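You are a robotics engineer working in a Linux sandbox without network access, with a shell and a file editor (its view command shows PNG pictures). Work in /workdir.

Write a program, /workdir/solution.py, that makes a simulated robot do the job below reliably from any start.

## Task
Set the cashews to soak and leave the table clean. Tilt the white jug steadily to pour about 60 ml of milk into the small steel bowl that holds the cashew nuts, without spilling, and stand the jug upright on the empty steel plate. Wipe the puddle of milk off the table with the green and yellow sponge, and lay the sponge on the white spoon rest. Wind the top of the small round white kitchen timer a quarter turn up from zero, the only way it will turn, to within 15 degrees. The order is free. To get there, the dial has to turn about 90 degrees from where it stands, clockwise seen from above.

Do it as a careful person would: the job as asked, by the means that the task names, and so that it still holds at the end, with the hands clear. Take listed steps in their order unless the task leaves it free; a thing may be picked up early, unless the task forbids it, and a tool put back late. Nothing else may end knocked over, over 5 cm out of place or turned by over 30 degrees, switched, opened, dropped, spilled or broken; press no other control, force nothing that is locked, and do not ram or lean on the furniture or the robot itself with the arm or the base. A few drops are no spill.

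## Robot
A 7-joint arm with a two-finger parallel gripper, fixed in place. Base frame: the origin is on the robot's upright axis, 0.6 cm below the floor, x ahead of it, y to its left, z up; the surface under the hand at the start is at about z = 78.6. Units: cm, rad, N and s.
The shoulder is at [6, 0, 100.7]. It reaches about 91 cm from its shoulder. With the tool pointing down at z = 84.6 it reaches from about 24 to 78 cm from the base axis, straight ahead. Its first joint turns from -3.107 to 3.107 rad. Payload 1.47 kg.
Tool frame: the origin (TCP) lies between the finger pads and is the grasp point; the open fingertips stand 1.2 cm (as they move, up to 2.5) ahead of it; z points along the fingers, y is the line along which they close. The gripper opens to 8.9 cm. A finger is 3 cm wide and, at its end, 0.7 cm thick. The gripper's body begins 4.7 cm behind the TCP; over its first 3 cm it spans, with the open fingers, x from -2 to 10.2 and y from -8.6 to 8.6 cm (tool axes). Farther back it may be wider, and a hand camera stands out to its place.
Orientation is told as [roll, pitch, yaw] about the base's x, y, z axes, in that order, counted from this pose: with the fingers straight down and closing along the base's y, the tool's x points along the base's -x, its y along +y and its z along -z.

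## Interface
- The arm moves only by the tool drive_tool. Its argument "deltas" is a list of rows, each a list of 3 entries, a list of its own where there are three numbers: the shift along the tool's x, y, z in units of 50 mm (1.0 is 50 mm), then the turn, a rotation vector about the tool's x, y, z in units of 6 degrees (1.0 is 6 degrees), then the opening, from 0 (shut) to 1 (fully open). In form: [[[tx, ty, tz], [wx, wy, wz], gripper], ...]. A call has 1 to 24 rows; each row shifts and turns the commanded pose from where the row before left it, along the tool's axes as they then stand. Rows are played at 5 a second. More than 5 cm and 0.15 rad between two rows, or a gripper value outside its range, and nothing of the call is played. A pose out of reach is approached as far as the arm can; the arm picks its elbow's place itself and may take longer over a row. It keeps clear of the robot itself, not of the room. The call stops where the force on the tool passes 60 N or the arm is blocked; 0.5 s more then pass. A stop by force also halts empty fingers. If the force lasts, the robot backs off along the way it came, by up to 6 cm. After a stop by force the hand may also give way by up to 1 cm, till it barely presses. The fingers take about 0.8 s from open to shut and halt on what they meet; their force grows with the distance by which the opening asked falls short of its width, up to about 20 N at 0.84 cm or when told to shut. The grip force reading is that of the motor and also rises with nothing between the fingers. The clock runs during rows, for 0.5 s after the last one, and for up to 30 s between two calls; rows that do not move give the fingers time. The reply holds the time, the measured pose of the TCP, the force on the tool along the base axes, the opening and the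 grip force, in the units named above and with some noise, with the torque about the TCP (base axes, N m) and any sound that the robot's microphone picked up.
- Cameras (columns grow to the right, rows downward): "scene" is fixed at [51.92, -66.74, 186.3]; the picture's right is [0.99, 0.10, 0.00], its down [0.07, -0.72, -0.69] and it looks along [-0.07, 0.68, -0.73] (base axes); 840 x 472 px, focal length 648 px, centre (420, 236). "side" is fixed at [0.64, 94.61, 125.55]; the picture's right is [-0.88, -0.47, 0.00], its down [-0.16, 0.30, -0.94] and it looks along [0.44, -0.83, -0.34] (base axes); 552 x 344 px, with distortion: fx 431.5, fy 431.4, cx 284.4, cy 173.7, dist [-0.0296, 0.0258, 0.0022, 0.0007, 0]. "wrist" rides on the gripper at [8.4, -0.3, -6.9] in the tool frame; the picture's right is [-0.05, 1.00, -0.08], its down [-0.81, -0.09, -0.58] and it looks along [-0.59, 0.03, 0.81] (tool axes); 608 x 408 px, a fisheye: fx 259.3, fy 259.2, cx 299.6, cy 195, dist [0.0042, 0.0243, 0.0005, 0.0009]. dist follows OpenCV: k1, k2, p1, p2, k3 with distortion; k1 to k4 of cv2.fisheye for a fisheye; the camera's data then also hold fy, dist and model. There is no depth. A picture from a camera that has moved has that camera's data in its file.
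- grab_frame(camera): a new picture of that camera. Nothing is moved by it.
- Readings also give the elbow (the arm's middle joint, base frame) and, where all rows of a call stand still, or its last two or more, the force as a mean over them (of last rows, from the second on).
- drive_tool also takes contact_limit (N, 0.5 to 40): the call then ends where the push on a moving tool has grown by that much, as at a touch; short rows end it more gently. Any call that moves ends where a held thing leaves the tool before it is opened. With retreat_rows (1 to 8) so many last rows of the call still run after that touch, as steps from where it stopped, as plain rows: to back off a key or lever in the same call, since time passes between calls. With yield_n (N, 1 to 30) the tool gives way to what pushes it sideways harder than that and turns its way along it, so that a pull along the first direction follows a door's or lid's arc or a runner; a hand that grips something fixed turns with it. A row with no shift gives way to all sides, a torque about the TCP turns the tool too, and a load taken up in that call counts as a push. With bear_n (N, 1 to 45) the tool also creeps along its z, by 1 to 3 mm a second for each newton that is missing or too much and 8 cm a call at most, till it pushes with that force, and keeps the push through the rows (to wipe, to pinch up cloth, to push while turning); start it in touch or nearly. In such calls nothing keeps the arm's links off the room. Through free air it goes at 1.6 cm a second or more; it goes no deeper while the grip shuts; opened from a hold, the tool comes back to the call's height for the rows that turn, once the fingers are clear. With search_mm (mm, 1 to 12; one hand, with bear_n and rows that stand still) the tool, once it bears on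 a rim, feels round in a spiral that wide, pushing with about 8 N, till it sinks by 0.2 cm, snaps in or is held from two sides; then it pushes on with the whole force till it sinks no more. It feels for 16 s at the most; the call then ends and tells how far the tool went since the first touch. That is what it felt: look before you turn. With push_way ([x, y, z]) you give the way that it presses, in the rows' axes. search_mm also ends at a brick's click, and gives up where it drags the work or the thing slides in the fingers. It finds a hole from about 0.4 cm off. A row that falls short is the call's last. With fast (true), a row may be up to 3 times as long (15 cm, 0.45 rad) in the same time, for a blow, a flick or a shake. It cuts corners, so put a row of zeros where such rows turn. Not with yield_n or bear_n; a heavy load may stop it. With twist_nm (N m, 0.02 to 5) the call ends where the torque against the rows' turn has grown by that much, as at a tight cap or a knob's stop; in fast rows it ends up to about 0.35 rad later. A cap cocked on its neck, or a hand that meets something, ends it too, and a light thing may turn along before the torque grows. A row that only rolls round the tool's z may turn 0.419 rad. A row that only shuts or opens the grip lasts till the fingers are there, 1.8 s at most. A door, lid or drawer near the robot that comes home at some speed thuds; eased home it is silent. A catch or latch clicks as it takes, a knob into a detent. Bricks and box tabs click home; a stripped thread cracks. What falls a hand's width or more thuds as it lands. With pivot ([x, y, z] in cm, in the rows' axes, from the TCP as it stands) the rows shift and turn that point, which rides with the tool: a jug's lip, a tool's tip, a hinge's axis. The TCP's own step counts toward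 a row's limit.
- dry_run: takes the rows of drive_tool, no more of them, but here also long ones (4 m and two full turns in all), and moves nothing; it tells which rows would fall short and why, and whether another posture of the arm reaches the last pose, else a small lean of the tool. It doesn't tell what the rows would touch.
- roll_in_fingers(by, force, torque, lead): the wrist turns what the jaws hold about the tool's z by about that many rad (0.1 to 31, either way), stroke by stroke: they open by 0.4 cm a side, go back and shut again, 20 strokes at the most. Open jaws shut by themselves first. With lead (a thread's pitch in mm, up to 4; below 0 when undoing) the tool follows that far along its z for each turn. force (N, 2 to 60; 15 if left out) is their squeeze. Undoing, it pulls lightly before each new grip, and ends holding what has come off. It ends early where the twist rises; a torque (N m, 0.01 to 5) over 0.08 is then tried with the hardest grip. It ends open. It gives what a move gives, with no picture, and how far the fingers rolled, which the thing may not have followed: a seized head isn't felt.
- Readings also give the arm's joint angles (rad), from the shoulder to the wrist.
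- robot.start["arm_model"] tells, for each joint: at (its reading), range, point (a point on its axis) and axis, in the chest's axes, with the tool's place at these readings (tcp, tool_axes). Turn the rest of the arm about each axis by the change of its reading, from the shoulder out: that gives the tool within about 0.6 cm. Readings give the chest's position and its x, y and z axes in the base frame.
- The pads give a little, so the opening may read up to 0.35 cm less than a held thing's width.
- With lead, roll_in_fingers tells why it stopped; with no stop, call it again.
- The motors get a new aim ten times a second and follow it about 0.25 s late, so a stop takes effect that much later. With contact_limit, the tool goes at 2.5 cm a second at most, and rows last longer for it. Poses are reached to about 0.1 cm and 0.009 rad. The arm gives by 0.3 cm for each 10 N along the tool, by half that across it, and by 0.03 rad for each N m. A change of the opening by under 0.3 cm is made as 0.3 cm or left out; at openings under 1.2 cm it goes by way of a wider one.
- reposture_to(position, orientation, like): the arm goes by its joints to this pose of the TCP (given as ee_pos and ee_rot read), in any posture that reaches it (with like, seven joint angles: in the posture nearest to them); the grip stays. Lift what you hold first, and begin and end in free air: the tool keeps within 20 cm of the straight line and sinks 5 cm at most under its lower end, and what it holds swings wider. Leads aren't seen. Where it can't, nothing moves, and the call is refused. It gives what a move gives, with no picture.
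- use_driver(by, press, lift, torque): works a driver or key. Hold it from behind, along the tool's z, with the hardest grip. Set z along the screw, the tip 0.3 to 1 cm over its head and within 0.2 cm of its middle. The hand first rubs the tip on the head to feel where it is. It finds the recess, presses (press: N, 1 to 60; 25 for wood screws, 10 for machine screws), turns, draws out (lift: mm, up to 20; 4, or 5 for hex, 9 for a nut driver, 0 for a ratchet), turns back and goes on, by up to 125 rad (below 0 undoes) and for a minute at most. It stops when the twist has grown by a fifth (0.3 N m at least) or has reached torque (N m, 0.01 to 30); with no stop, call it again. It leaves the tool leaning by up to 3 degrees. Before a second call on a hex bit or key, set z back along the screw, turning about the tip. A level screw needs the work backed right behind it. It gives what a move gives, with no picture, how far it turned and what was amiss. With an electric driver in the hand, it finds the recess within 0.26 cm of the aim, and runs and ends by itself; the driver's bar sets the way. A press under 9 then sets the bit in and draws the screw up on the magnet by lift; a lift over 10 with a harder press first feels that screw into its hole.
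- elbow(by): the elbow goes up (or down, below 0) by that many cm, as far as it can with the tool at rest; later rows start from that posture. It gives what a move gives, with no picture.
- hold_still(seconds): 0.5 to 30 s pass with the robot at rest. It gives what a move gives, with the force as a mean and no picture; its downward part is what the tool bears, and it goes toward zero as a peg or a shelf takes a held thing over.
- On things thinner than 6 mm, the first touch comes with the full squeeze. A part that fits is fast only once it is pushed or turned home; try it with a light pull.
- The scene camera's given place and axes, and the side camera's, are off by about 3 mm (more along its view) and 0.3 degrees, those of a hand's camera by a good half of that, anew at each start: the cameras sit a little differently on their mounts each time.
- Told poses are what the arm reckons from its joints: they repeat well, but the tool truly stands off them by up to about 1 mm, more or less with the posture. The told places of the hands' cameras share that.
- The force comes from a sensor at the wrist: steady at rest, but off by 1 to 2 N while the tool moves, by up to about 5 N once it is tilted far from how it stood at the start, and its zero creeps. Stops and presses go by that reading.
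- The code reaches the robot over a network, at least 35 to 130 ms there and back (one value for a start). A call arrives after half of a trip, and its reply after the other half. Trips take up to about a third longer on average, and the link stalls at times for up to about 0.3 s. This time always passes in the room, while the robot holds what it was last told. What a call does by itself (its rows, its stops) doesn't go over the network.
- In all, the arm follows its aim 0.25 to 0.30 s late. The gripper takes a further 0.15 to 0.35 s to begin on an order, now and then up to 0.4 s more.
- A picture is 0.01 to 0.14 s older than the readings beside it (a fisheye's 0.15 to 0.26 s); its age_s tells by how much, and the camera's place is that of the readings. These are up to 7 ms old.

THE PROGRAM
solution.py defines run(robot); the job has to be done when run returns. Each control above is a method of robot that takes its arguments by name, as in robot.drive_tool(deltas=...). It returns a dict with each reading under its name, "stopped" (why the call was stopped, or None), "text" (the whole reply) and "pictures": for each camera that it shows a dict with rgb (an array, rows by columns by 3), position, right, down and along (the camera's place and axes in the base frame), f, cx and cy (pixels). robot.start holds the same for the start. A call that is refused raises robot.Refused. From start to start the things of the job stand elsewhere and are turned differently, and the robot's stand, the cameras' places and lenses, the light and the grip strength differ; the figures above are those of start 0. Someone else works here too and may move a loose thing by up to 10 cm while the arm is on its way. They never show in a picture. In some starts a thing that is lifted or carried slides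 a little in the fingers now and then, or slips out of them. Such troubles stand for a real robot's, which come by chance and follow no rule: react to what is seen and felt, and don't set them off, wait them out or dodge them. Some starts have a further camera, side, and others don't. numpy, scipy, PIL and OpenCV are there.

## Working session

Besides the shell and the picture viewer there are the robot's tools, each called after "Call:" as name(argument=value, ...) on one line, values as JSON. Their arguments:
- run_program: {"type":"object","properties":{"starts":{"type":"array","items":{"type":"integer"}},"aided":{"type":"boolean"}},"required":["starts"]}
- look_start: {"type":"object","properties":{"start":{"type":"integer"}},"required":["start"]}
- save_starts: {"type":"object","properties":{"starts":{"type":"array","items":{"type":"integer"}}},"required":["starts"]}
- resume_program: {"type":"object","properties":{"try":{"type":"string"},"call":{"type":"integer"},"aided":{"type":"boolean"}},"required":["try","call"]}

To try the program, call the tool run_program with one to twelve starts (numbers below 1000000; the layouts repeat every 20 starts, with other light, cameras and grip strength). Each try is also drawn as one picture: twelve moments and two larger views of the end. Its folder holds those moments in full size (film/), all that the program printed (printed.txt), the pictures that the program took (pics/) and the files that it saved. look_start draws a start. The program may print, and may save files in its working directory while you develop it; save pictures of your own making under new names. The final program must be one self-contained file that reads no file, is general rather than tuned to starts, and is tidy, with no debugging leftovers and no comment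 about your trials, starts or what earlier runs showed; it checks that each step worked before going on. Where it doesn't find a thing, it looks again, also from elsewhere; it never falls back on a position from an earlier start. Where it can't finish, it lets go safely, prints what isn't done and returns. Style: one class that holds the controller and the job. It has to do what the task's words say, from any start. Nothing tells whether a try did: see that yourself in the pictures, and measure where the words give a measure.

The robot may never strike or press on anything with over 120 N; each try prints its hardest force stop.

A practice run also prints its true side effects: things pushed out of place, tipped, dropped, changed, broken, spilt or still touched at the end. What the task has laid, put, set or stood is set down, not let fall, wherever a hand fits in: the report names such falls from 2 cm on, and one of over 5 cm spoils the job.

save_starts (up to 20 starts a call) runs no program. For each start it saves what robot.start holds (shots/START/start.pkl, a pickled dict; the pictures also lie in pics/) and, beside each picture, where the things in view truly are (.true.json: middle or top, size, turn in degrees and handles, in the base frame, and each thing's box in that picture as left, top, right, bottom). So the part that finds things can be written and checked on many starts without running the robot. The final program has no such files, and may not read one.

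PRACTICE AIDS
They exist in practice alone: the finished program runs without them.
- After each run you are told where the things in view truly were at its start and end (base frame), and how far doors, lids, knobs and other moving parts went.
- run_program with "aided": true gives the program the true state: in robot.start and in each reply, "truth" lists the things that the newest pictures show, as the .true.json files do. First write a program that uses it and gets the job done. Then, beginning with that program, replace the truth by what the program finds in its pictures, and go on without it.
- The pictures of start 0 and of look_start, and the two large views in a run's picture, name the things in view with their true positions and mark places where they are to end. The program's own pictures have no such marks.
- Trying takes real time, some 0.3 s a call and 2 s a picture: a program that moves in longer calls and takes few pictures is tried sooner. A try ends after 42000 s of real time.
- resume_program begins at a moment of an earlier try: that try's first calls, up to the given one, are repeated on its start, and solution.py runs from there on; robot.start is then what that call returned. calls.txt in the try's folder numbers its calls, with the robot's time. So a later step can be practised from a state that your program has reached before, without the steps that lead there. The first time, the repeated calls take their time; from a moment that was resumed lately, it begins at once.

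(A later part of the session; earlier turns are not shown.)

```bash
cd /workdir/dev; cat p1_vision.py p2_arm.py
```

```text
# ---------------------------------------------------------------- pictures

def project(view, points):
    """Pixels of points; what lies behind the camera falls outside the picture."""
    local = (np.asarray(points, np.float32) - np.float32(view.eye)) @ np.float32(view.axes)
    x, y, z = local[..., 0], local[..., 1], local[..., 2]
    k = view.dist
    if view.fisheye:
        across = np.hypot(x, y) + 1e-6
        angle = np.minimum(np.arctan2(across, z), 1.6)
        sq = angle * angle
        gain = angle * (1 + sq * (k[0] + sq * (k[1] + sq * (k[2] + sq * k[3])))) / across
        u, v = x * gain, y * gain
    else:
        z = np.maximum(z, 0.7 * np.hypot(x, y) + 1e-6)
        x, y = x / z, y / z
        sq = x * x + y * y
        gain = 1 + sq * (k[0] + sq * (k[1] + sq * k[4]))
        u = x * gain + 2 * k[2] * x * y + k[3] * (sq + 2 * x * x)
        v = y * gain + 2 * k[3] * x * y + k[2] * (sq + 2 * y * y)
    return np.stack([view.fx * u + view.cx, view.fy * v + view.cy], -1)


def sample(image, pixels):
    """Interpolated values of an image; zero outside of it."""
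    flat = np.asarray(pixels, np.float32).reshape(-1, 2)
    width = min(len(flat), 4096)
    table = np.pad(flat, ((0, -len(flat) % width), (0, 0))).reshape(-1, width, 2)
    values = cv2.remap(image, table, None, cv2.INTER_LINEAR).reshape((-1,) + image.shape[2:])
    return values[:len(flat)].reshape(pixels.shape[:-1] + image.shape[2:])


def blur(image, sigma):
    return cv2.GaussianBlur(image, (0, 0), sigma)


def ramp(value, zero, one):
    return np.clip((value - zero) / (one - zero), 0, 1)


def shadow_of(view, solids):
    """Mask of the pixels that convex solids cover."""
    mask = np.zeros(view.rgb.shape[:2], np.uint8)
    for solid in solids:
        cv2.fillConvexPoly(mask, cv2.convexHull(np.int32(np.round(project(view, solid)))), 1)
    return mask


def edge_field(log):
    """Strength and direction of edges as a doubled angle, so that either polarity counts alike."""
    layers = np.dstack([blur(log.mean(2), 0.8), blur(log[..., ::2] - log[..., 1:2], 1.3) * 0.8])
    gx, gy = (cv2.Scharr(layers, -1, dx, 1 - dx) / 32 for dx in (1, 0))
    xx, yy, xy = (gx * gx).sum(2), (gy * gy).sum(2), (gx * gy).sum(2)
    norm = np.sqrt(xx + yy + 1e-9) * (np.sqrt(blur(xx + yy, 2.5)) + 0.015) * 1.25
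    return np.dstack([(xx - yy) / norm, 2 * xy / norm])


def tone_maps(view):
    """How well each pixel fits each tone, measured against the colour of its surroundings."""
    small = view.rgb[::8, ::8].copy()
    hidden = view.clear[::8, ::8] < view.clear[::8, ::8].max()
    small[hidden] = np.median(small[~hidden], axis=0)
    around = cv2.resize(cv2.medianBlur(small, 41 if view.fisheye else 25), view.rgb.shape[1::-1])
    red, green, blue = np.moveaxis(blur(view.log, 1.0) - np.log(np.float32(around) + 10), 2, 0)
    light, warm, leaf = (red + green + blue) / 3, (red + green) / 2 - blue, green - np.maximum(red, blue)
    neutral = ramp(np.maximum(np.abs(warm), 2 * np.abs(red - green)), 0.45, 0.25)
    grey = blur(view.log.mean(2), 1.0)
    rough = blur(np.abs(grey - blur(grey, 2.0)), 1.5)
    return {"any": 1.0,
            "green": ramp(leaf, 0.05, 0.2),
            "yellow": ramp(warm, 0.25, 0.5) * ramp(leaf, 0.15, 0.05),
            "nutty": ramp(warm, 0.03, 0.2) * ramp(warm, 0.9, 0.6),
            "white": ramp(light, -0.1, 0.15) * neutral,
            "pale": ramp(light, -0.9, -0.5) * neutral,
            "plain": ramp(rough, 0.009, 0.002) * ramp(light, -0.7, -0.4) * neutral}


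def make_view(picture, screens=(), shift=0.0):
    """A picture prepared for matching. screens: solids that hide part of it; shift corrects its place."""
    view = SimpleNamespace(
        rgb=np.ascontiguousarray(picture["rgb"], np.uint8), eye=np.array(picture["position"], float) + shift,
        axes=np.array([picture["right"], picture["down"], picture["along"]], float).T,
        fx=float(picture["f"]), fy=float(picture.get("fy", picture["f"])),
        cx=float(picture["cx"]), cy=float(picture["cy"]), fisheye=picture.get("model") == "fisheye",
        dist=[float(k) for k in picture.get("dist", [0] * 5)])
    hidden = shadow_of(view, screens)
    if view.fisheye:
        hidden |= cv2.morphologyEx(np.uint8(blur(view.rgb, 1).max(2) < 4), cv2.MORPH_OPEN, np.ones((9, 9)))
    view.clear = np.float32(1 - cv2.dilate(hidden, np.ones((7, 7))))
    view.log = np.log(np.float32(view.rgb) + 10)
    edges = edge_field(view.log) * view.clear[..., None]
    view.sharp = np.dstack([edges, view.clear])
    view.broad = np.dstack([1.8 * blur(edges, 2.2), view.clear])
    view.tones = {name: np.dstack([tone * view.clear, view.clear]) for name, tone in tone_maps(view).items()}
    return view


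def reframed(view, origin, axes):
    """The same view, told in another frame."""
    return SimpleNamespace(**{**vars(view), "eye": (view.eye - origin) @ axes, "axes": axes.T @ view.axes})


# ---------------------------------------------------------------- matching

def strokes(lines, spacing):
    """Cuts lines into short strokes: an array of (start, end)."""
    cut = [line(corners, spacing) for corners in lines]
    return np.concatenate([np.stack([points[:-1], points[1:]], 1) for points in cut])


def outline(form, place, view):
    """The strokes that a thing shows to a camera: its lines and its silhouette."""
    parts = [strokes(form.lines, 0.5)]
    if form.solids:
        solids = [placed(solid, place) for solid in form.solids]
        hulls = [cv2.convexHull(project(view, solid), returnPoints=False)[:, 0] for solid in solids]
        rim = strokes([solid[np.r_[hull, hull[0]]] for solid, hull in zip(form.solids, hulls)], 0.4)
        inside = cv2.erode(shadow_of(view, solids), np.ones((5, 5)))
        parts.append(rim[sample(inside, project(view, placed(rim.mean(1), place))) == 0])
    return np.concatenate(parts)


def edge_score(views, outlines, places, broad=False):
    """How well edges run along the strokes that are in sight."""
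    total, seen = 0.0, 0.0
    for view, marks in zip(views, outlines):
        a, b = (project(view, placed(marks[:, end], places)) for end in (0, 1))
        cosine, sine, clear = np.moveaxis(sample(view.broad if broad else view.sharp, (a + b) / 2), -1, 0)
        dx, dy = np.moveaxis(b - a, -1, 0)
        support = (cosine * (dy * dy - dx * dx) - sine * 2 * dx * dy) / (dx * dx + dy * dy + 1e-9)
        total, seen = total + support.mean(-1), seen + clear.mean(-1)
    return total / np.maximum(seen, 0.1 + 0.3 * len(views))


def tone_score(views, form, places):
    sums = sum(sample(view.tones[form.tone], project(view, placed(form.patch, places))).mean(-2) for view in views)
    return 0.3 + 0.7 * (sums[..., 0] + 0.02) / (sums[..., 1] + 0.04)


def in_sight(form, place, view):
    """The share of a thing's lines that a view can show."""
    return sample(view.clear, project(view, placed(strokes(form.lines, 1.0)[:, 0], place))).mean()


def refine(form, place, views, freedom=ON_TABLE):
    """Climbs to the best fit near a place. Returns the place and its score."""
    freedom = np.multiply(freedom, (1, 1, 1, len(form.yaws) > 1, 1))
    ways = np.array(np.meshgrid(*[[0, -size, size] if size else [0] for size in freedom])).reshape(5, -1).T
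    for step, broad in ((0.4, True), (0.2, True), (0.12, False), (0.04, False)):
        outlines = [outline(form, place, view) for view in views]
        for _ in range(6):
            scores = edge_score(views, outlines, place + step * ways, broad)
            place = place + step * ways[scores.argmax()]
            if scores.argmax() == 0:
                break
    return place, float(scores.max() * tone_score(views, form, place))


def search(form, spots, views, count=5):
    """The best few fits of a thing among spots, best first, as (place, score)."""
    def rough_score(places, lines, spacing):
        marks = [strokes(lines, spacing)] * len(views)
        return (edge_score(views, marks, places, True) + 0.05) * tone_score(views, form, places)

    def all_turns(spots, yaws):
        return np.c_[np.repeat(spots, len(yaws), 0), np.tile(yaws, len(spots)), np.zeros(len(yaws) * len(spots))]

    if len(spots) * len(form.yaws) > 15000:
        trials = [all_turns(spots, [yaw]) for yaw in form.yaws[::len(form.yaws) // 4 + 1]]
        promise = np.max([rough_score(trial, form.lines[:1], 2.0) * tone_score(views, form, trial)
                          for trial in trials], 0)
        spots = spots[np.argsort(promise)[-15000 // len(form.yaws):]]
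    places = all_turns(spots, form.yaws)
    scores = rough_score(places, form.lines, 1.0)
    fits = []
    for _ in range(count):
        best = places[scores.argmax()]
        scores[apart(places, best) < 1.5] = -1
        fit = refine(form, best, views)
        if len(form.yaws) > 1:
            spun = all_turns(grid_around(fit[0], 0.45, 0.2), np.radians(range(0, 360, 4)))
            other = refine(form, spun[rough_score(spun, form.lines, 0.7).argmax()], views)
            fit = max(fit, other, key=lambda fit: fit[1])
        fits.append(fit)
    return sorted(fits, key=lambda fit: -fit[1])


# ---------------------------------------------------------------- readings

def unrolled(view, place, radii, angles, heights):
    """Log colours of a round wall, by height and angle, and where they are in sight."""
    wall = np.stack(np.broadcast_arrays(radii * np.cos(angles), radii * np.sin(angles), heights[:, None]), -1)
    pixels = project(view, placed(wall.reshape(-1, 3), place)).reshape(len(heights), len(angles), 2)
    return sample(view.log, pixels), sample(view.clear, pixels) > 0.99


def milk_level(views, jug):
    """Height of the milk line: there the far wall gives way to a lighter, warmer surface."""
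    heights, angles = np.arange(3.5, 9.2, 0.04), np.pi + np.linspace(-1.0, 1.0, 90)
    radii = jug_bore(angles, heights[:, None])
    evidence = 0.0
    for view in views:
        place, _ = refine(SHAPES["jug"], jug, [view], ANY_HEIGHT)
        colours, clear = unrolled(view, place, radii, angles, heights)
        eye = (view.eye - place[:3]) @ axes_of(place)
        share = ((JUG_HEIGHT - heights) / (eye[2] - heights))[:, None]
        at_mouth = (1 - share) * radii * np.exp(1j * angles) + share * complex(*eye[:2])
        clear &= np.abs(at_mouth) < jug_bore(np.angle(at_mouth), JUG_HEIGHT) - 0.7
        milky = np.float32(colours @ (1.3, 1.3, -1.6))
        rise = np.gradient(blur(milky, 9) - blur(milky, 2), axis=0)
        evidence = evidence + (rise * clear).sum(1) / np.maximum(clear.sum(1), 45)
    return heights[evidence.argmax()], evidence.max() / len(views)


def index_mark(view, timer):
    """Bearing of the red mark on the timer's base, or None if it does not face the camera."""
    angles = bearing(view.eye - timer[:3]) + np.radians(np.arange(-46, 47))
    colours, clear = unrolled(view, turned(timer, 0), TIMER_RADIUS, angles, np.arange(2.5, 3.2, 0.1))
    red = ((colours @ (1, -0.5, -0.5)) * clear).mean(0)
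    red = np.convolve(red - np.median(red), np.ones(3) / 3, "same")
    return angles[red.argmax()] if red.max() > 0.12 and 5 < red.argmax() < len(red) - 6 else None


def trace_puddle(views, centre):
    """The closed shore around a spot: a smooth line along which it gets darker outwards.
    Returns its points and how much it looks like the edge of a puddle."""
    radii, rays = np.arange(1.0, 9.0, 0.1), ring(1, 0, 48)[:-1]
    points = centre[:3] + radii[:, None] * rays[:, None]
    fall, seen = 0.0, 0.0
    for view in views:
        pixels = project(view, points)
        grey = sample(view.log, pixels).mean(-1)
        clear = cv2.erode(sample(view.clear, pixels), np.ones((1, 9))) > 0.99
        fall = fall - np.gradient(cv2.GaussianBlur(grey, (7, 1), 1.0), axis=1) * clear
        seen = seen + clear
    gain = np.tanh(fall / np.maximum(seen, 1) / 0.015)
    bend = 6.0 * (radii[:, None] - radii) ** 2 / radii * 2
    total, choices = np.zeros(len(radii)), []
    for row in np.tile(gain, (3, 1)):
        choices.append((total - bend).argmax(1))
        total = row + (total - bend).max(1)
    path = [total.argmax()]
    for choice in choices[:0:-1]:
        path.append(choice[path[-1]])
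    path = np.array(path[::-1][len(rays):2 * len(rays)])
    inside = radii < radii[path, None] - 0.7
    shore = np.sort(gain[np.arange(len(rays)), path])[:len(rays) * 2 // 3]
    return points[np.arange(len(rays)), path], shore.mean() - 2 * (np.abs(gain) * inside).sum() / (inside.sum() + 1)


# ---------------------------------------------------------------- the milk

def jug_cells(size=0.1):
    """x and z of the small cubes that fill the jug, and the volume of one."""
    across = np.arange(size / 2 - 4, 4, size)
    x, y, z = np.meshgrid(across, across, np.arange(JUG_FLOOR + size / 2, JUG_HEIGHT, size))
    inside = np.hypot(x, y) < jug_bore(np.arctan2(y, x), z)
    return x[inside], z[inside], size ** 3


def milk_volume(level):
    _, z, cell = jug_cells()
    return cell * ramp(level - z, -0.05, 0.05).sum()


def tilt_that_keeps(volume):
    """The tilt at which the jug stops pouring with this much milk left in it."""
    x, z, cell = jug_cells()
    tilts = np.radians(np.arange(90, 0, -2))
    ahead = x + JUG_LIP - JUG_THICKNESS / 2
    kept = [cell * ((z - JUG_HEIGHT) * np.cos(tilt) + ahead * np.sin(tilt) < LIP_HEAD).sum() for tilt in tilts]
    return np.interp(volume, kept, tilts)


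# ---------------------------------------------------------------- the arm

def arm_model(start):
    model = {key: np.array(start["arm_model"][key], float)
             for key in ("at", "range", "point", "axis", "tcp", "tool_axes")}
    chest, axes = np.array(start["chest position"]), np.array(start["chest axes"])
    return SimpleNamespace(
        at=model["at"], low=model["range"][:, 0], high=model["range"][:, 1],
        points=model["point"] @ axes + chest, tcp=model["tcp"] @ axes + chest,
        hinges=model["axis"] @ axes / np.linalg.norm(model["axis"], axis=1)[:, None],
        hand=Rotation.from_matrix((model["tool_axes"] @ axes).T * HAND_TO_TOOL).as_matrix())


def forward(arm, joints):
    """The TCP, the hand's axes, and each joint's point and axis."""
    turn, shift, points, hinges = np.eye(3), np.zeros(3), [], []
    for point, hinge, own in zip(arm.points, arm.hinges,
                                 Rotation.from_rotvec(arm.hinges * (joints - arm.at)[:, None]).as_matrix()):
        points.append(turn @ point + shift)
        hinges.append(turn @ hinge)
        turn = turn @ own
        shift = points[-1] - turn @ point
    return turn @ arm.tcp + shift, turn @ arm.hand, np.array(points), np.array(hinges)


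def outwards(arm, place):
    """The bearing from the base to a place. With this yaw the last joint is in the middle of its range."""
    return bearing(place[:2] - arm.points[0, :2])


def posture_for(arm, pose):
    """Joint angles that reach a pose with the elbow up and away from their limits, and the miss in cm."""
    upright = np.array([outwards(arm, pose), 0, 0, 1.5, 0, 1.5, 0])
    joints = np.r_[upright[:6], np.clip(wrap(upright[0] - pose[3]), -2.5, 2.5)]
    for round_ in range(60):
        tcp, axes, points, hinges = forward(arm, joints)
        miss = np.r_[(pose[:3] - tcp) / 30, Rotation.from_matrix(axes_of(pose) @ axes.T).as_rotvec()]
        jacobian = np.vstack([np.cross(hinges, tcp - points).T / 30, hinges.T])
        inverse = jacobian.T @ np.linalg.inv(jacobian @ jacobian.T + 1e-4 * np.eye(6))
        wish = (upright - joints) * (0.15, 0, 0.3, 0, 0.1, 0, 0) + np.clip(joints, arm.low + 0.5, arm.high - 0.5) - joints
        wish *= round_ < 50
        change = wish + inverse @ (miss - jacobian @ wish)
        joints = np.clip(joints + change * min(1, 0.4 / (np.abs(change).max() + 1e-9)), arm.low, arm.high)
    return joints, 30 * np.linalg.norm(miss)
```

```bash
cd /workdir/dev; cat p3_job.py
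```

```text
class Cook:
    """Drives the robot, keeps track of the things on the table and does the job.
    A step that goes wrong raises RuntimeError and is taken up again from where it stands."""

    def __init__(self, robot):
        self.robot = robot
        self.arm = arm_model(robot.start)
        self.shapes = dict(SHAPES)
        self.places = {}
        self.table = NOMINAL_TABLE
        self.camera_shift = {"wrist": np.zeros(3), "scene": np.zeros(3)}
        self.width = FULL_OPENING
        self.held = None
        self.puddle = None
        self.milk = None
        self.poured = 0.0
        self.wound = 0.0
        self.note(robot.start)

    # ------------------------------------------------------------ moving

    def note(self, reply):
        """Takes in the readings of a reply. The yaw is counted so that it follows the last joint."""
        self.reply = reply
        self.opening = reply["opening"]
        self.joints = np.array(reply["joint angles"])
        self.axes = Rotation.from_euler("xyz", reply["ee_rot"]).as_matrix() @ HALF_TURN
        position = np.array(reply["ee_pos"])
        near = outwards(self.arm, position) - self.joints[6]
        yaw = near + wrap(bearing(self.axes[:, 1]) - np.pi / 2 - near)
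        self.pose = turned(position, yaw, np.arctan2(self.axes[2, 0], self.axes[2, 2]))
        return reply.get("stopped")

    def rows(self, poses):
        rows, position, axes = [], self.pose[:3], self.axes * HAND_TO_TOOL
        for pose in poses:
            goal = axes_of(pose) * HAND_TO_TOOL
            turn = Rotation.from_matrix(axes.T @ goal).as_rotvec(degrees=True)
            rows.append([((pose[:3] - position) @ axes / 5).tolist(), (turn / 6).tolist(), self.width / FULL_OPENING])
            position, axes = pose[:3], goal
        return rows

    def still_rows(self, count):
        return [[[0, 0, 0], [0, 0, 0], self.width / FULL_OPENING]] * count

    def play(self, rows, **options):
        """Plays rows. Returns why they were stopped, if they were."""
        for first in range(0, len(rows), 24):
            stopped = self.note(self.robot.drive_tool(deltas=rows[first:first + 24], **options))
            if stopped:
                return stopped
        return None

    def follow(self, poses, **options):
        stopped = self.play(self.rows(poses), **options)
        if stopped:
            raise RuntimeError(f"a move was stopped: {stopped}")

    def unwound(self, goal):
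        """The goal with its yaw counted the way round that the last joint can go."""
        middle = outwards(self.arm, goal)
        yaw = self.pose[3] + wrap(goal[3] - self.pose[3])
        if abs(yaw - self.pose[3]) > 0.3:
            yaw = middle + wrap(yaw - middle)
        return turned(goal, yaw, goal[4])

    def glide(self, goal, step=3.0, turn=0.14, **options):
        self.follow(between(self.pose, self.unwound(goal), step, turn), **options)

    def rise_to(self, height, step=3.0):
        missing = self.table + height - self.pose[2]
        if missing > 0.3:
            self.glide(self.pose + missing * UP, step)

    def above(self, place, yaw=None, height=CRUISE_HEIGHT):
        """A pose over a place, drawn in or out to where the arm is at ease."""
        out, reach = outwards(self.arm, place), apart(place, self.arm.points[0])
        pose = np.r_[place[:2], self.table + height, out if yaw is None else yaw, 0.0]
        return pose + (np.clip(reach, 34, 64) - reach) * heading(out)

    def travel(self, goal):
        """Takes the empty hand to a pose high over the table, into an easy posture."""
        self.rise_to(13)
        if self.pose[2] < self.table + CRUISE_HEIGHT - 1:
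            self.glide(self.above(self.pose, self.pose[3]))
        orientation = Rotation.from_matrix(axes_of(goal) @ HALF_TURN).as_euler("xyz")
        try:
            self.note(self.robot.reposture_to(position=goal[:3].tolist(), orientation=orientation.tolist(),
                                              like=posture_for(self.arm, goal)[0].tolist()))
        except self.robot.Refused:
            self.glide(goal)

    def touch_down(self, depth, force):
        """Lowers the hand till what it holds stands on something."""
        start = self.pose
        if not self.play(self.rows(between(start, start - depth * UP, 0.15)), contact_limit=force):
            raise RuntimeError("nothing was felt underneath")

    def set_fingers(self, width):
        self.width = width
        self.play(self.still_rows(3))

    def weigh(self, count=14):
        """The load on the wrist in grams, as a mean over small moves, since each leaves its own offset."""
        loads = []
        for index in range(count):
            self.play(self.rows([self.pose + 0.3 * (-1) ** index * heading(self.pose[3])]) + self.still_rows(5))
            loads.append(-self.reply.get("mean force", self.reply["contact_force"])[2])
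        return np.mean(loads) / 0.00981

    # ------------------------------------------------------------ keeping clear

    def held_solids(self):
        if self.held is None:
            return []
        return [placed(solid, self.held.place) for solid in self.shapes[self.held.name].solids]

    def clearance(self, poses, ignore=(), opening=None):
        """For each pose, the least gap between the hand with what it holds and the known things."""
        body = np.vstack(hand_solids(opening or self.opening) + self.held_solids()
                         + [box((3, -2.5, 4.7), (10.5, 2.5, 9))])
        points = placed(body, poses)
        gap = np.full(points.shape[:-2], np.inf)
        for name, place in self.places.items():
            if name not in ignore and not self.holds(name):
                posts = self.shapes[name].posts
                for top, radius in zip(placed(posts[:, :3], place), posts[:, 3]):
                    gap = np.minimum(gap, np.maximum(apart(points, top) - radius, points[..., 2] - top[2]).min(-1))
        return gap

    def carry(self, goal, step=1.5):
        """Brings what is held to a pose, no higher than the things on the way ask for."""
        goal = self.unwound(goal)
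        start, end = self.pose.copy(), goal.copy()
        lowest = max(min(start[2], end[2]), self.table + 2.5 - self.held.place[2])
        for start[2] in lowest + np.arange(0, 12, 0.5):
            end[2] = max(start[2], goal[2])
            if self.clearance(between(start, end, 1.5)).min() > 1.2:
                break
        if abs(start[2] - self.pose[2]) > 0.3:
            self.glide(start, 1.0)
        self.glide(end, step, 0.11)
        if end[2] > goal[2]:
            self.glide(goal, 1.0)

    # ------------------------------------------------------------ looking

    def picture(self, camera):
        self.note(self.robot.hold_still(seconds=0.5))
        return self.robot.grab_frame(camera=camera)["pictures"][camera]

    def look(self, camera="wrist", screen_held=True):
        """A new view, with the robot and what it holds screened out."""
        parts = hand_solids(self.opening) + (self.held_solids() if screen_held else [])
        shift, limbs = self.camera_shift[camera], []
        if camera == "wrist":
            shift = self.axes @ shift
        else:
            parts += [box((-6, -4.5, 5), (5, 4.5, 16)), box((3, -2.5, 4.7), (11, 2.5, 12))]
            knuckles = forward(self.arm, self.joints)[2][:, None] + np.vstack([ring(5, z, 8) for z in (-5, 5)])
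            limbs = [np.vstack(pair) for pair in zip(knuckles, knuckles[1:])]
        return make_view(self.picture(camera), [part @ self.axes.T + self.pose[:3] for part in parts] + limbs, shift)

    def survey_pose(self, degrees, reach):
        yaw = np.radians(degrees)
        return np.r_[self.arm.points[0, :2], self.table + 32, yaw, 0.42] + reach * heading(yaw)

    def first_look(self):
        """Sets the wrist camera right by the fingers, then finds the table's height and the things."""
        shots = []
        for degrees in (70, 25, -20):
            self.travel(self.survey_pose(degrees, 43))
            shots.append((self.picture("wrist"), self.pose, self.axes))
        from_hand = [reframed(make_view(picture), pose[:3], axes) for picture, pose, axes in shots]
        pads, score = refine(pads_shape(), np.zeros(5), from_hand, ANY_HEIGHT)
        if score > 0.6:
            self.camera_shift["wrist"] = -pads[:3]
        views = [make_view(picture, [placed(part, pose) for part in hand_solids(self.opening)],
                           axes @ self.camera_shift["wrist"]) for picture, pose, axes in shots]
        self.seek(("yellow bowl", "sponge", "spoon rest"), views)
        heights = [refine(self.shapes[name], place, views, ANY_HEIGHT)[0][2] for name, place in self.places.items()]
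        if heights:
            self.set_table(np.median(heights))
        self.seek(GOOD_FIT, views)
        self.seek_puddle(views)

    def set_table(self, height):
        for place in self.places.values():
            place[2] += height - self.table
        self.table = height

    def align_scene_camera(self):
        """Shifts the fixed camera so that it sees the things where the wrist camera saw them."""
        view = self.look("scene")
        fits = [(place, *refine(self.shapes[name], place, [view])) for name, place in self.places.items()
                if in_sight(self.shapes[name], place, view) > 0.7]
        offsets = [(place - fit)[:3] for place, fit, score in fits if score > 0.35]
        if len(offsets) > 1:
            self.camera_shift["scene"] += np.median(offsets, 0)

    def free_spots(self, centre, radius, step, name):
        """Spots in reach where no other thing is known to stand."""
        spots = grid_around(centre, radius, step)
        free = np.abs(apart(spots, (0, 0)) - 56) < 34
        for other, place in self.places.items():
            if other != name and not self.holds(other) and centre[2] < place[2] + 0.2:
                free &= apart(spots, place) > self.shapes[other].posts[0, 3]
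        return spots[free]

    def seek(self, names, views):
        """Looks for things all over the table."""
        for name in names:
            place, score = search(self.shapes[name], self.free_spots((0, 0, self.table), 90, 1.0, name), views)[0]
            if score > GOOD_FIT[name]:
                self.places[name] = place

    def seek_puddle(self, views):
        spots = self.free_spots((0, 0, self.table), 78, 1.0, "puddle")
        traces = [trace_puddle(views, place) for place, _ in search(PUDDLE, spots, views, 16)]
        for shore, score in sorted(traces, key=lambda trace: -trace[1]):
            if score > 0.35 and apart(spots, shore.mean(0)).min() < 1:
                self.puddle = shore
                return

    def look_around(self):
        """Views of the whole table from new places, a few at a time."""
        for stations in (((-10, 47), (35, 47), (80, 47)), ((125, 43), (95, 55), (55, 55)),
                         ((15, 55), (-25, 55), (-65, 43))):
            views = []
            for station in stations:
                self.travel(self.survey_pose(*station))
                views.append(self.look())
            yield views

    def track(self, name, views):
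        """Finds a thing again near where it was. Returns how far it has moved, or None if it is not seen."""
        form, known = self.shapes[name], self.places[name]
        fits = [refine(form, known, views)] + search(form, self.free_spots(known, 13, 0.6, name), views)
        place, score = max(fits, key=lambda fit: fit[1])
        if score < GOOD_FIT[name]:
            return None
        self.places[name] = place
        return apart(place, known) + 4 * abs(wrap(place[3] - known[3], 2 * form.yaws.mean() + form.yaws[1:2].sum() + 1e-9))

    def refresh(self, view):
        """Keeps up with the things that a view shows well."""
        for name, place in self.places.items():
            if not self.holds(name) and in_sight(self.shapes[name], place, view) > 0.8:
                if refine(self.shapes[name], place, [view])[1] < 0.8 * GOOD_FIT[name]:
                    self.track(name, [view])

    def find(self, name):
        """Brings the empty hand over a thing and makes sure of its place, looking elsewhere if need be."""
        wider = self.look_around()
        while True:
            for height in (CRUISE_HEIGHT, CRUISE_HEIGHT + 8) if name in self.places else ():
                self.travel(self.above(self.places[name], height=height))
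                view = self.look()
                if self.track(name, [view]) is not None:
                    self.refresh(view)
                    return view
            self.places.pop(name, None)
            views = next(wider, None)
            if views is None:
                raise RuntimeError(f"the {name} is not to be seen")
            self.seek([name], views)

    def close_in(self, name, pose_for, move):
        """Moves to a pose by a thing till a view from there shows the thing where it was taken to be."""
        for _ in range(5):
            move(pose_for(self.places[name]))
            view = self.look()
            moved = self.track(name, [view])
            if moved is None:
                break
            if moved < 0.6:
                return view
        raise RuntimeError(f"the {name} is no longer where it was")

    def hover(self, goal):
        """Takes the empty hand to a pose just over the things."""
        if apart(goal, self.pose) > 3 or abs(wrap(goal[3] - self.pose[3])) > 0.3:
            self.travel(self.above(goal, goal[3]))
        self.glide(goal)

    # ------------------------------------------------------------ holding

    def holds(self, name):
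        return self.held is not None and self.held.name == name

    def surround(self, name, pose):
        """Lowers the open fingers round a thing, and checks that it is between them."""
        self.glide(np.r_[pose[:2], self.pose[2], pose[3:]])
        self.glide(pose, 0.5, contact_limit=6)
        place, score = refine(self.shapes[name], self.places[name], [self.look()])
        if score < 0.7 * GOOD_FIT[name] or apart(place, self.places[name]) > 0.5:
            raise RuntimeError(f"the {name} is not between the fingers")

    def fit_in_hand(self, view, start):
        return refine(self.shapes[self.held.name], start, [reframed(view, self.pose[:3], self.axes)], IN_FINGERS)

    def take_hold(self, name):
        """Notes how a thing sits in the fingers that have just shut on it."""
        height = self.pose[2] - self.places[name][2]
        self.held = SimpleNamespace(name=name, place=-height * UP, source=self.pose)
        self.held.seen, self.held.score = self.fit_in_hand(self.look(screen_held=False), self.held.place)
        self.held.place[0] = self.held.seen[0]

    def check_hold(self):
        """Follows what is held as it slides in the fingers. Returns whether it has slid."""
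        held, view = self.held, self.look(screen_held=False)
        seen, score = self.fit_in_hand(view, held.seen)
        if score < 0.8 * held.score:
            starts = [held.seen + (x, 0, z, 0, lean) for x in (-1, 0, 1) for z in (0, -1.2) for lean in (-0.2, 0, 0.2)]
            seen, score = max((self.fit_in_hand(view, start) for start in starts), key=lambda fit: fit[1])
        if score < 0.5 * held.score:
            self.places[held.name] = np.r_[self.pose[:2], self.table, self.pose[3], 0.0]
            self.held = None
            raise RuntimeError(f"the {held.name} has slipped out")
        slid = np.abs((seen - held.seen) * (1, 1, 1, 6, 8)).max() > 0.35
        if slid:
            held.place, held.seen = held.place + seen - held.seen, seen
        return slid

    def holding_at(self, place):
        """The pose of the hand that brings what it holds to a place."""
        return bringing(self.held.place, place)

    def put_down(self, place, force):
        """Lowers what is held till it stands at a place, lets go and draws the hand up."""
        name = self.held.name
        self.check_hold()
        self.glide(self.holding_at(place + 1.0 * UP), 0.8)
        self.touch_down(3.0, force)
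        self.places[name] = np.r_[placed([self.held.place[:3]], self.pose)[0], place[3], 0.0]
        self.held = None
        self.set_fingers(FULL_OPENING)
        self.rise_to(13, 1.0)

    # ------------------------------------------------------------ the milk

    def take_jug(self):
        if self.holds("jug"):
            return
        self.find("jug")
        views = [self.close_in("jug", lambda jug: jug + 2.5 * heading(jug[3]) + 13 * UP, self.hover)]
        if self.milk is None:
            self.glide(self.pose - 1.5 * heading(self.pose[3]) - 0.7 * UP)
            views.append(self.look())
            self.places["jug"], _ = refine(self.shapes["jug"], self.places["jug"], views, ANY_HEIGHT)
            foot, self.places["jug"][2] = self.places["jug"][2], self.table
            self.set_table(foot)
            self.milk = milk_volume(milk_level(views, self.places["jug"])[0])
            self.align_scene_camera()
        self.surround("jug", self.places["jug"] + JUG_GRASP * UP)
        self.set_fingers(7.8)
        self.set_fingers(5.0)
        if not 6.6 < self.opening < 7.7:
            raise RuntimeError("the fingers did not shut on the jug's belly")
        self.take_hold("jug")

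    def pouring_pose(self, yaw, tilt):
        """The hand's pose that holds the jug's lip over the bowl, as low as the belly allows."""
        height = np.interp(np.degrees(tilt), (0, 20, 35, 45, 55, 70), (16, 13, 10.2, 8.4, 7.3, 6.5))
        lip = turned(self.places["bowl"] + 1.7 * heading(yaw) + height * UP, yaw, tilt)
        return self.holding_at(bringing(np.array([-JUG_LIP, 0, JUG_HEIGHT, 0, 0]), lip))

    def pouring_side(self, tilt):
        """The yaw from which to pour: across the arm's reach, where there is room."""
        middle = outwards(self.arm, self.places["bowl"])
        costs = {}
        for twist in np.radians(range(-100, 101, 10)):
            poses = [self.pouring_pose(middle + twist, angle) for angle in np.linspace(0, tilt + 0.1, 8)]
            cramped = max(0.0, 2.5 - self.clearance(poses, ["bowl"]).min())
            costs[middle + twist] = abs(abs(twist) - 1.25) + 2 * cramped + 0.1 * abs(middle + twist - self.pose[3])
        return min(costs, key=costs.get)

    def bring_jug_over_bowl(self, tilt):
        """Looks at the bowl from beside it, since the jug hides it from above, and moves over it."""
        for _ in range(4):
            yaw = self.pouring_side(tilt)
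            over = self.pouring_pose(yaw, 0.0)
            sides = [over - 8 * heading(yaw) + 9 * heading(yaw + side * np.pi / 2) for side in (-1, 1)]
            self.carry(min(sides, key=lambda pose: abs(apart(pose, self.arm.points[0]) - 46)))
            self.check_hold()
            moved = self.track("bowl", [self.look()])
            if moved is None:
                self.track("bowl", [self.look("scene")])
            elif moved < 2:
                self.carry(self.pouring_pose(yaw, 0.0))
                return self.pose[3] + self.held.place[3] + wrap(yaw - self.pose[3] - self.held.place[3])
        raise RuntimeError("the bowl is not to be seen")

    def tilt_jug(self, yaw, tilt):
        """One steady pour, up to a tilt and back."""
        def sweep(start, end, degrees):
            count = int(abs(end - start) / np.radians(degrees)) + 2
            return [self.pouring_pose(yaw, angle) for angle in np.linspace(start, end, count)[1:]]

        brink = min(tilt_that_keeps(self.milk - self.poured), tilt) - np.radians(10)
        trial = self.robot.dry_run(deltas=self.rows(sweep(0, tilt, 5)))
        if trial.get("would fall short"):
            raise RuntimeError("the arm cannot tilt the jug from here")
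        self.follow(sweep(0, brink, 2.2))
        if self.check_hold():
            self.glide(self.pouring_pose(yaw, brink), 0.5, 0.03)
        try:
            self.follow(sweep(brink, tilt, 1.2))
            self.note(self.robot.hold_still(seconds=2.0))
        finally:
            self.play(self.rows(sweep(self.pose[4] + self.held.place[4], 0, 3.5)))

    def pour_milk(self):
        self.take_jug()
        tilt = tilt_that_keeps(self.milk - PORTION)
        self.carry(self.pouring_pose(self.pouring_side(tilt), 0.0))
        yaw = self.bring_jug_over_bowl(tilt)
        before = self.weigh()
        self.tilt_jug(yaw, tilt)
        self.poured += (before - self.weigh()) / 1.03
        self.shapes["bowl"] = SimpleNamespace(**{**vars(SHAPES["bowl"]), "tone": "pale"})
        print(f"poured {self.poured:.0f} ml")

    def spot_on_plate(self, plate):
        """Where the jug is to stand: as near to the plate's middle as the arm reaches with ease."""
        out = outwards(self.arm, plate)
        for inset in np.arange(0.5, 5.6, 0.5):
            spot = turned(plate + PLATE_FLOOR * UP, out) - inset * heading(out)
            joints, miss = posture_for(self.arm, spot + 13 * UP)
            if miss < 0.05 and joints[3] > 0.8:
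                break
        return spot

    def stand_jug(self):
        self.take_jug()
        self.close_in("plate", lambda plate: self.holding_at(self.spot_on_plate(plate) + 3.4 * UP), self.carry)
        self.put_down(self.spot_on_plate(self.places["plate"]), 3)
        view = self.look()
        if self.track("jug", [view]) is None or apart(self.places["jug"], self.places["plate"]) > 6.2:
            raise RuntimeError("the jug is not seen standing on the plate")

    # ------------------------------------------------------------ the puddle

    def find_puddle(self):
        wider = self.look_around()
        while True:
            if self.puddle is not None:
                centre = np.r_[self.puddle.mean(0)[:2], self.table]
                self.travel(self.above(centre))
                view = self.look()
                shore, score = trace_puddle([view], centre)
                if score > 0.35:
                    self.puddle = shore
                    self.refresh(view)
                    return
            self.puddle, views = None, next(wider, None)
            if views is None:
                raise RuntimeError("the puddle is not to be seen")
            self.seek_puddle(views)

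    def take_sponge(self):
        def grasp(sponge):
            middle = outwards(self.arm, sponge)
            return turned(sponge, middle + wrap(sponge[3] - middle, np.pi)) + SPONGE_GRASP * UP

        if self.holds("sponge"):
            return
        self.find("sponge")
        self.close_in("sponge", lambda sponge: grasp(sponge) + 6 * UP, self.hover)
        self.set_fingers(7.8)
        self.surround("sponge", grasp(self.places["sponge"]))
        self.set_fingers(4.6)
        self.take_hold("sponge")

    def wiping_loop(self, yaw):
        """Poses that sweep the sponge round the shore, as far beyond it as the things nearby allow,
        and the least of those margins."""
        centre = np.r_[self.puddle.mean(0)[:2], self.table, yaw, 0.0]
        shore = (self.puddle[::3] - centre[:3]) @ axes_of(centre) * (1, 1, 0)
        margins = np.arange(3.0, -1.1, -0.5)
        aims = shore * (1 + margins[:, None, None] / np.linalg.norm(shore, axis=1, keepdims=True))
        sole = np.array([4.0, 2.2, 0.0])
        shifts = (aims - np.clip(aims, -sole, sole)) @ axes_of(centre).T
        poses = self.holding_at(centre) + np.pad(shifts, ((0, 0), (0, 0), (0, 2)))
        fits = self.clearance(poses) > 0.7
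        fits[-1] = True
        choice = fits.argmax(0)
        return poses[choice, np.arange(len(shore))], margins[choice].min()

    def wipe_puddle(self):
        if not self.holds("sponge"):
            self.find_puddle()
        self.take_sponge()
        middle = outwards(self.arm, self.puddle[0])
        yaw = max(middle + np.radians(range(-100, 101, 20)),
                  key=lambda yaw: self.wiping_loop(yaw)[1] - 0.3 * abs(yaw - self.pose[3]))
        loop, _ = self.wiping_loop(yaw)
        self.carry(loop.mean(0) + 2.5 * UP, 2.5)
        self.check_hold()
        self.refresh(self.look())
        loop, _ = self.wiping_loop(yaw)
        self.glide(loop.mean(0) + 1.0 * UP)
        self.touch_down(2.0, 3)
        path = line(np.vstack([loop.mean(0), loop, loop, loop[:1], loop.mean(0)]), 1.2)
        path[:, 2] = self.pose[2]
        self.follow(path, bear_n=5)
        self.rise_to(7)
        self.carry(self.pose - 12 * heading(yaw) + 3 * UP)
        self.look()

    def lay_sponge(self):
        def spot(rest):
            middle = outwards(self.arm, rest)
            return turned(rest, middle + wrap(rest[3] - middle, np.pi)) - 0.5 * heading(rest[3]) + REST_HEIGHT * UP

        self.take_sponge()
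        self.close_in("spoon rest", lambda rest: self.holding_at(spot(rest) + 5 * UP) - 8 * heading(spot(rest)[3]),
                      self.carry)
        self.carry(self.holding_at(spot(self.places["spoon rest"]) + 3 * UP))
        self.put_down(spot(self.places["spoon rest"]), 2.5)
        view = self.look()
        if self.track("sponge", [view]) is None or apart(self.places["sponge"], self.places["spoon rest"]) > 2.5:
            raise RuntimeError("the sponge is not seen lying on the spoon rest")

    # ------------------------------------------------------------ the timer

    def find_index(self, guess=None):
        """Goes round the timer till the red mark on its base faces the camera, and returns its bearing."""
        timer = self.places["timer"]
        middle = outwards(self.arm, timer)
        twists = [0, 1.05, 2.1, 2.8, -1.05, -2.1, -2.8]
        if guess is not None:
            twists.insert(0, np.clip(wrap(guess - middle), -2.8, 2.8))
        for twist in twists:
            view = self.close_in("timer", lambda timer: turned(timer, middle + twist) + 9 * UP, self.glide)
            mark = index_mark(view, self.places["timer"])
            if mark is not None:
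                return mark
        raise RuntimeError("the timer's mark is not to be seen")

    def turn_dial(self, angle, push):
        """Turns the dial clockwise, pushing down so that the loose base stays. Returns the turn made."""
        timer = self.places["timer"]
        middle = outwards(self.arm, timer) + angle / 2
        yaw = np.clip(self.pose[3], middle - 1.5, middle + 1.5)
        self.close_in("timer", lambda timer: turned(timer, yaw) + 9 * UP, self.glide)
        self.surround("timer", turned(self.places["timer"], yaw) + TIMER_GRASP * UP)
        self.set_fingers(6.8)
        self.set_fingers(4.9)
        if abs(self.opening - 2 * TIMER_RADIUS) > 0.6:
            raise RuntimeError("the fingers did not shut on the dial")
        start = self.pose
        self.play(self.still_rows(5) + self.rows(between(start, turned(start, start[3] - angle), turn=0.11))
                  + self.still_rows(2), bear_n=push)
        self.wound += start[3] - self.pose[3]
        self.set_fingers(FULL_OPENING)
        self.rise_to(9, 1.0)

    def wind_timer(self):
        self.find("timer")
        mark = self.find_index()
        for push in (18, 24, 30, 30):
            self.turn_dial(WIND - self.wound, push)
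            before, mark = mark, self.find_index(mark)
            self.wound -= wrap(before - mark)
            if abs(WIND - self.wound) < np.radians(6):
                print(f"wound the timer by {np.degrees(self.wound):.0f} degrees")
                return
        raise RuntimeError("the timer's base turns along")

    # ------------------------------------------------------------ the job

    def recover(self):
        """Gets the hand into a state from which a step can begin."""
        if self.held is not None:
            self.check_hold()
        else:
            self.set_fingers(FULL_OPENING)
            self.rise_to(13, 1.5)

    def free_hand(self):
        """Sets what is still held back where it was taken from, and lifts the hand clear."""
        if self.held is not None:
            source = self.places[self.held.name]
            source = turned(source, self.held.source[3])
            self.carry(self.holding_at(source + 3 * UP))
            self.put_down(source, 3)
        self.travel(self.above(self.pose, self.pose[3], CRUISE_HEIGHT + 5))

    def attempt(self, step, tries=5):
        for count in range(tries):
            try:
                if count:
                    self.recover()
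                step()
                return True
            except (RuntimeError, self.robot.Refused) as trouble:
                print(f"{step.__name__}: {trouble}")
        return False

    def work(self):
        self.attempt(self.first_look)
        undone = []
        for step, label in ((self.pour_milk, "pouring the milk"),
                            (self.stand_jug, "standing the jug on the plate"),
                            (self.wipe_puddle, "wiping up the puddle"),
                            (self.lay_sponge, "laying the sponge on the spoon rest"),
                            (self.wind_timer, "winding the timer")):
            if not self.attempt(step):
                undone.append(label)
                self.attempt(self.free_hand)
        self.attempt(self.free_hand)
        print("not done: " + ", ".join(undone) if undone else "all done")


def run(robot):
    Cook(robot).work()
```

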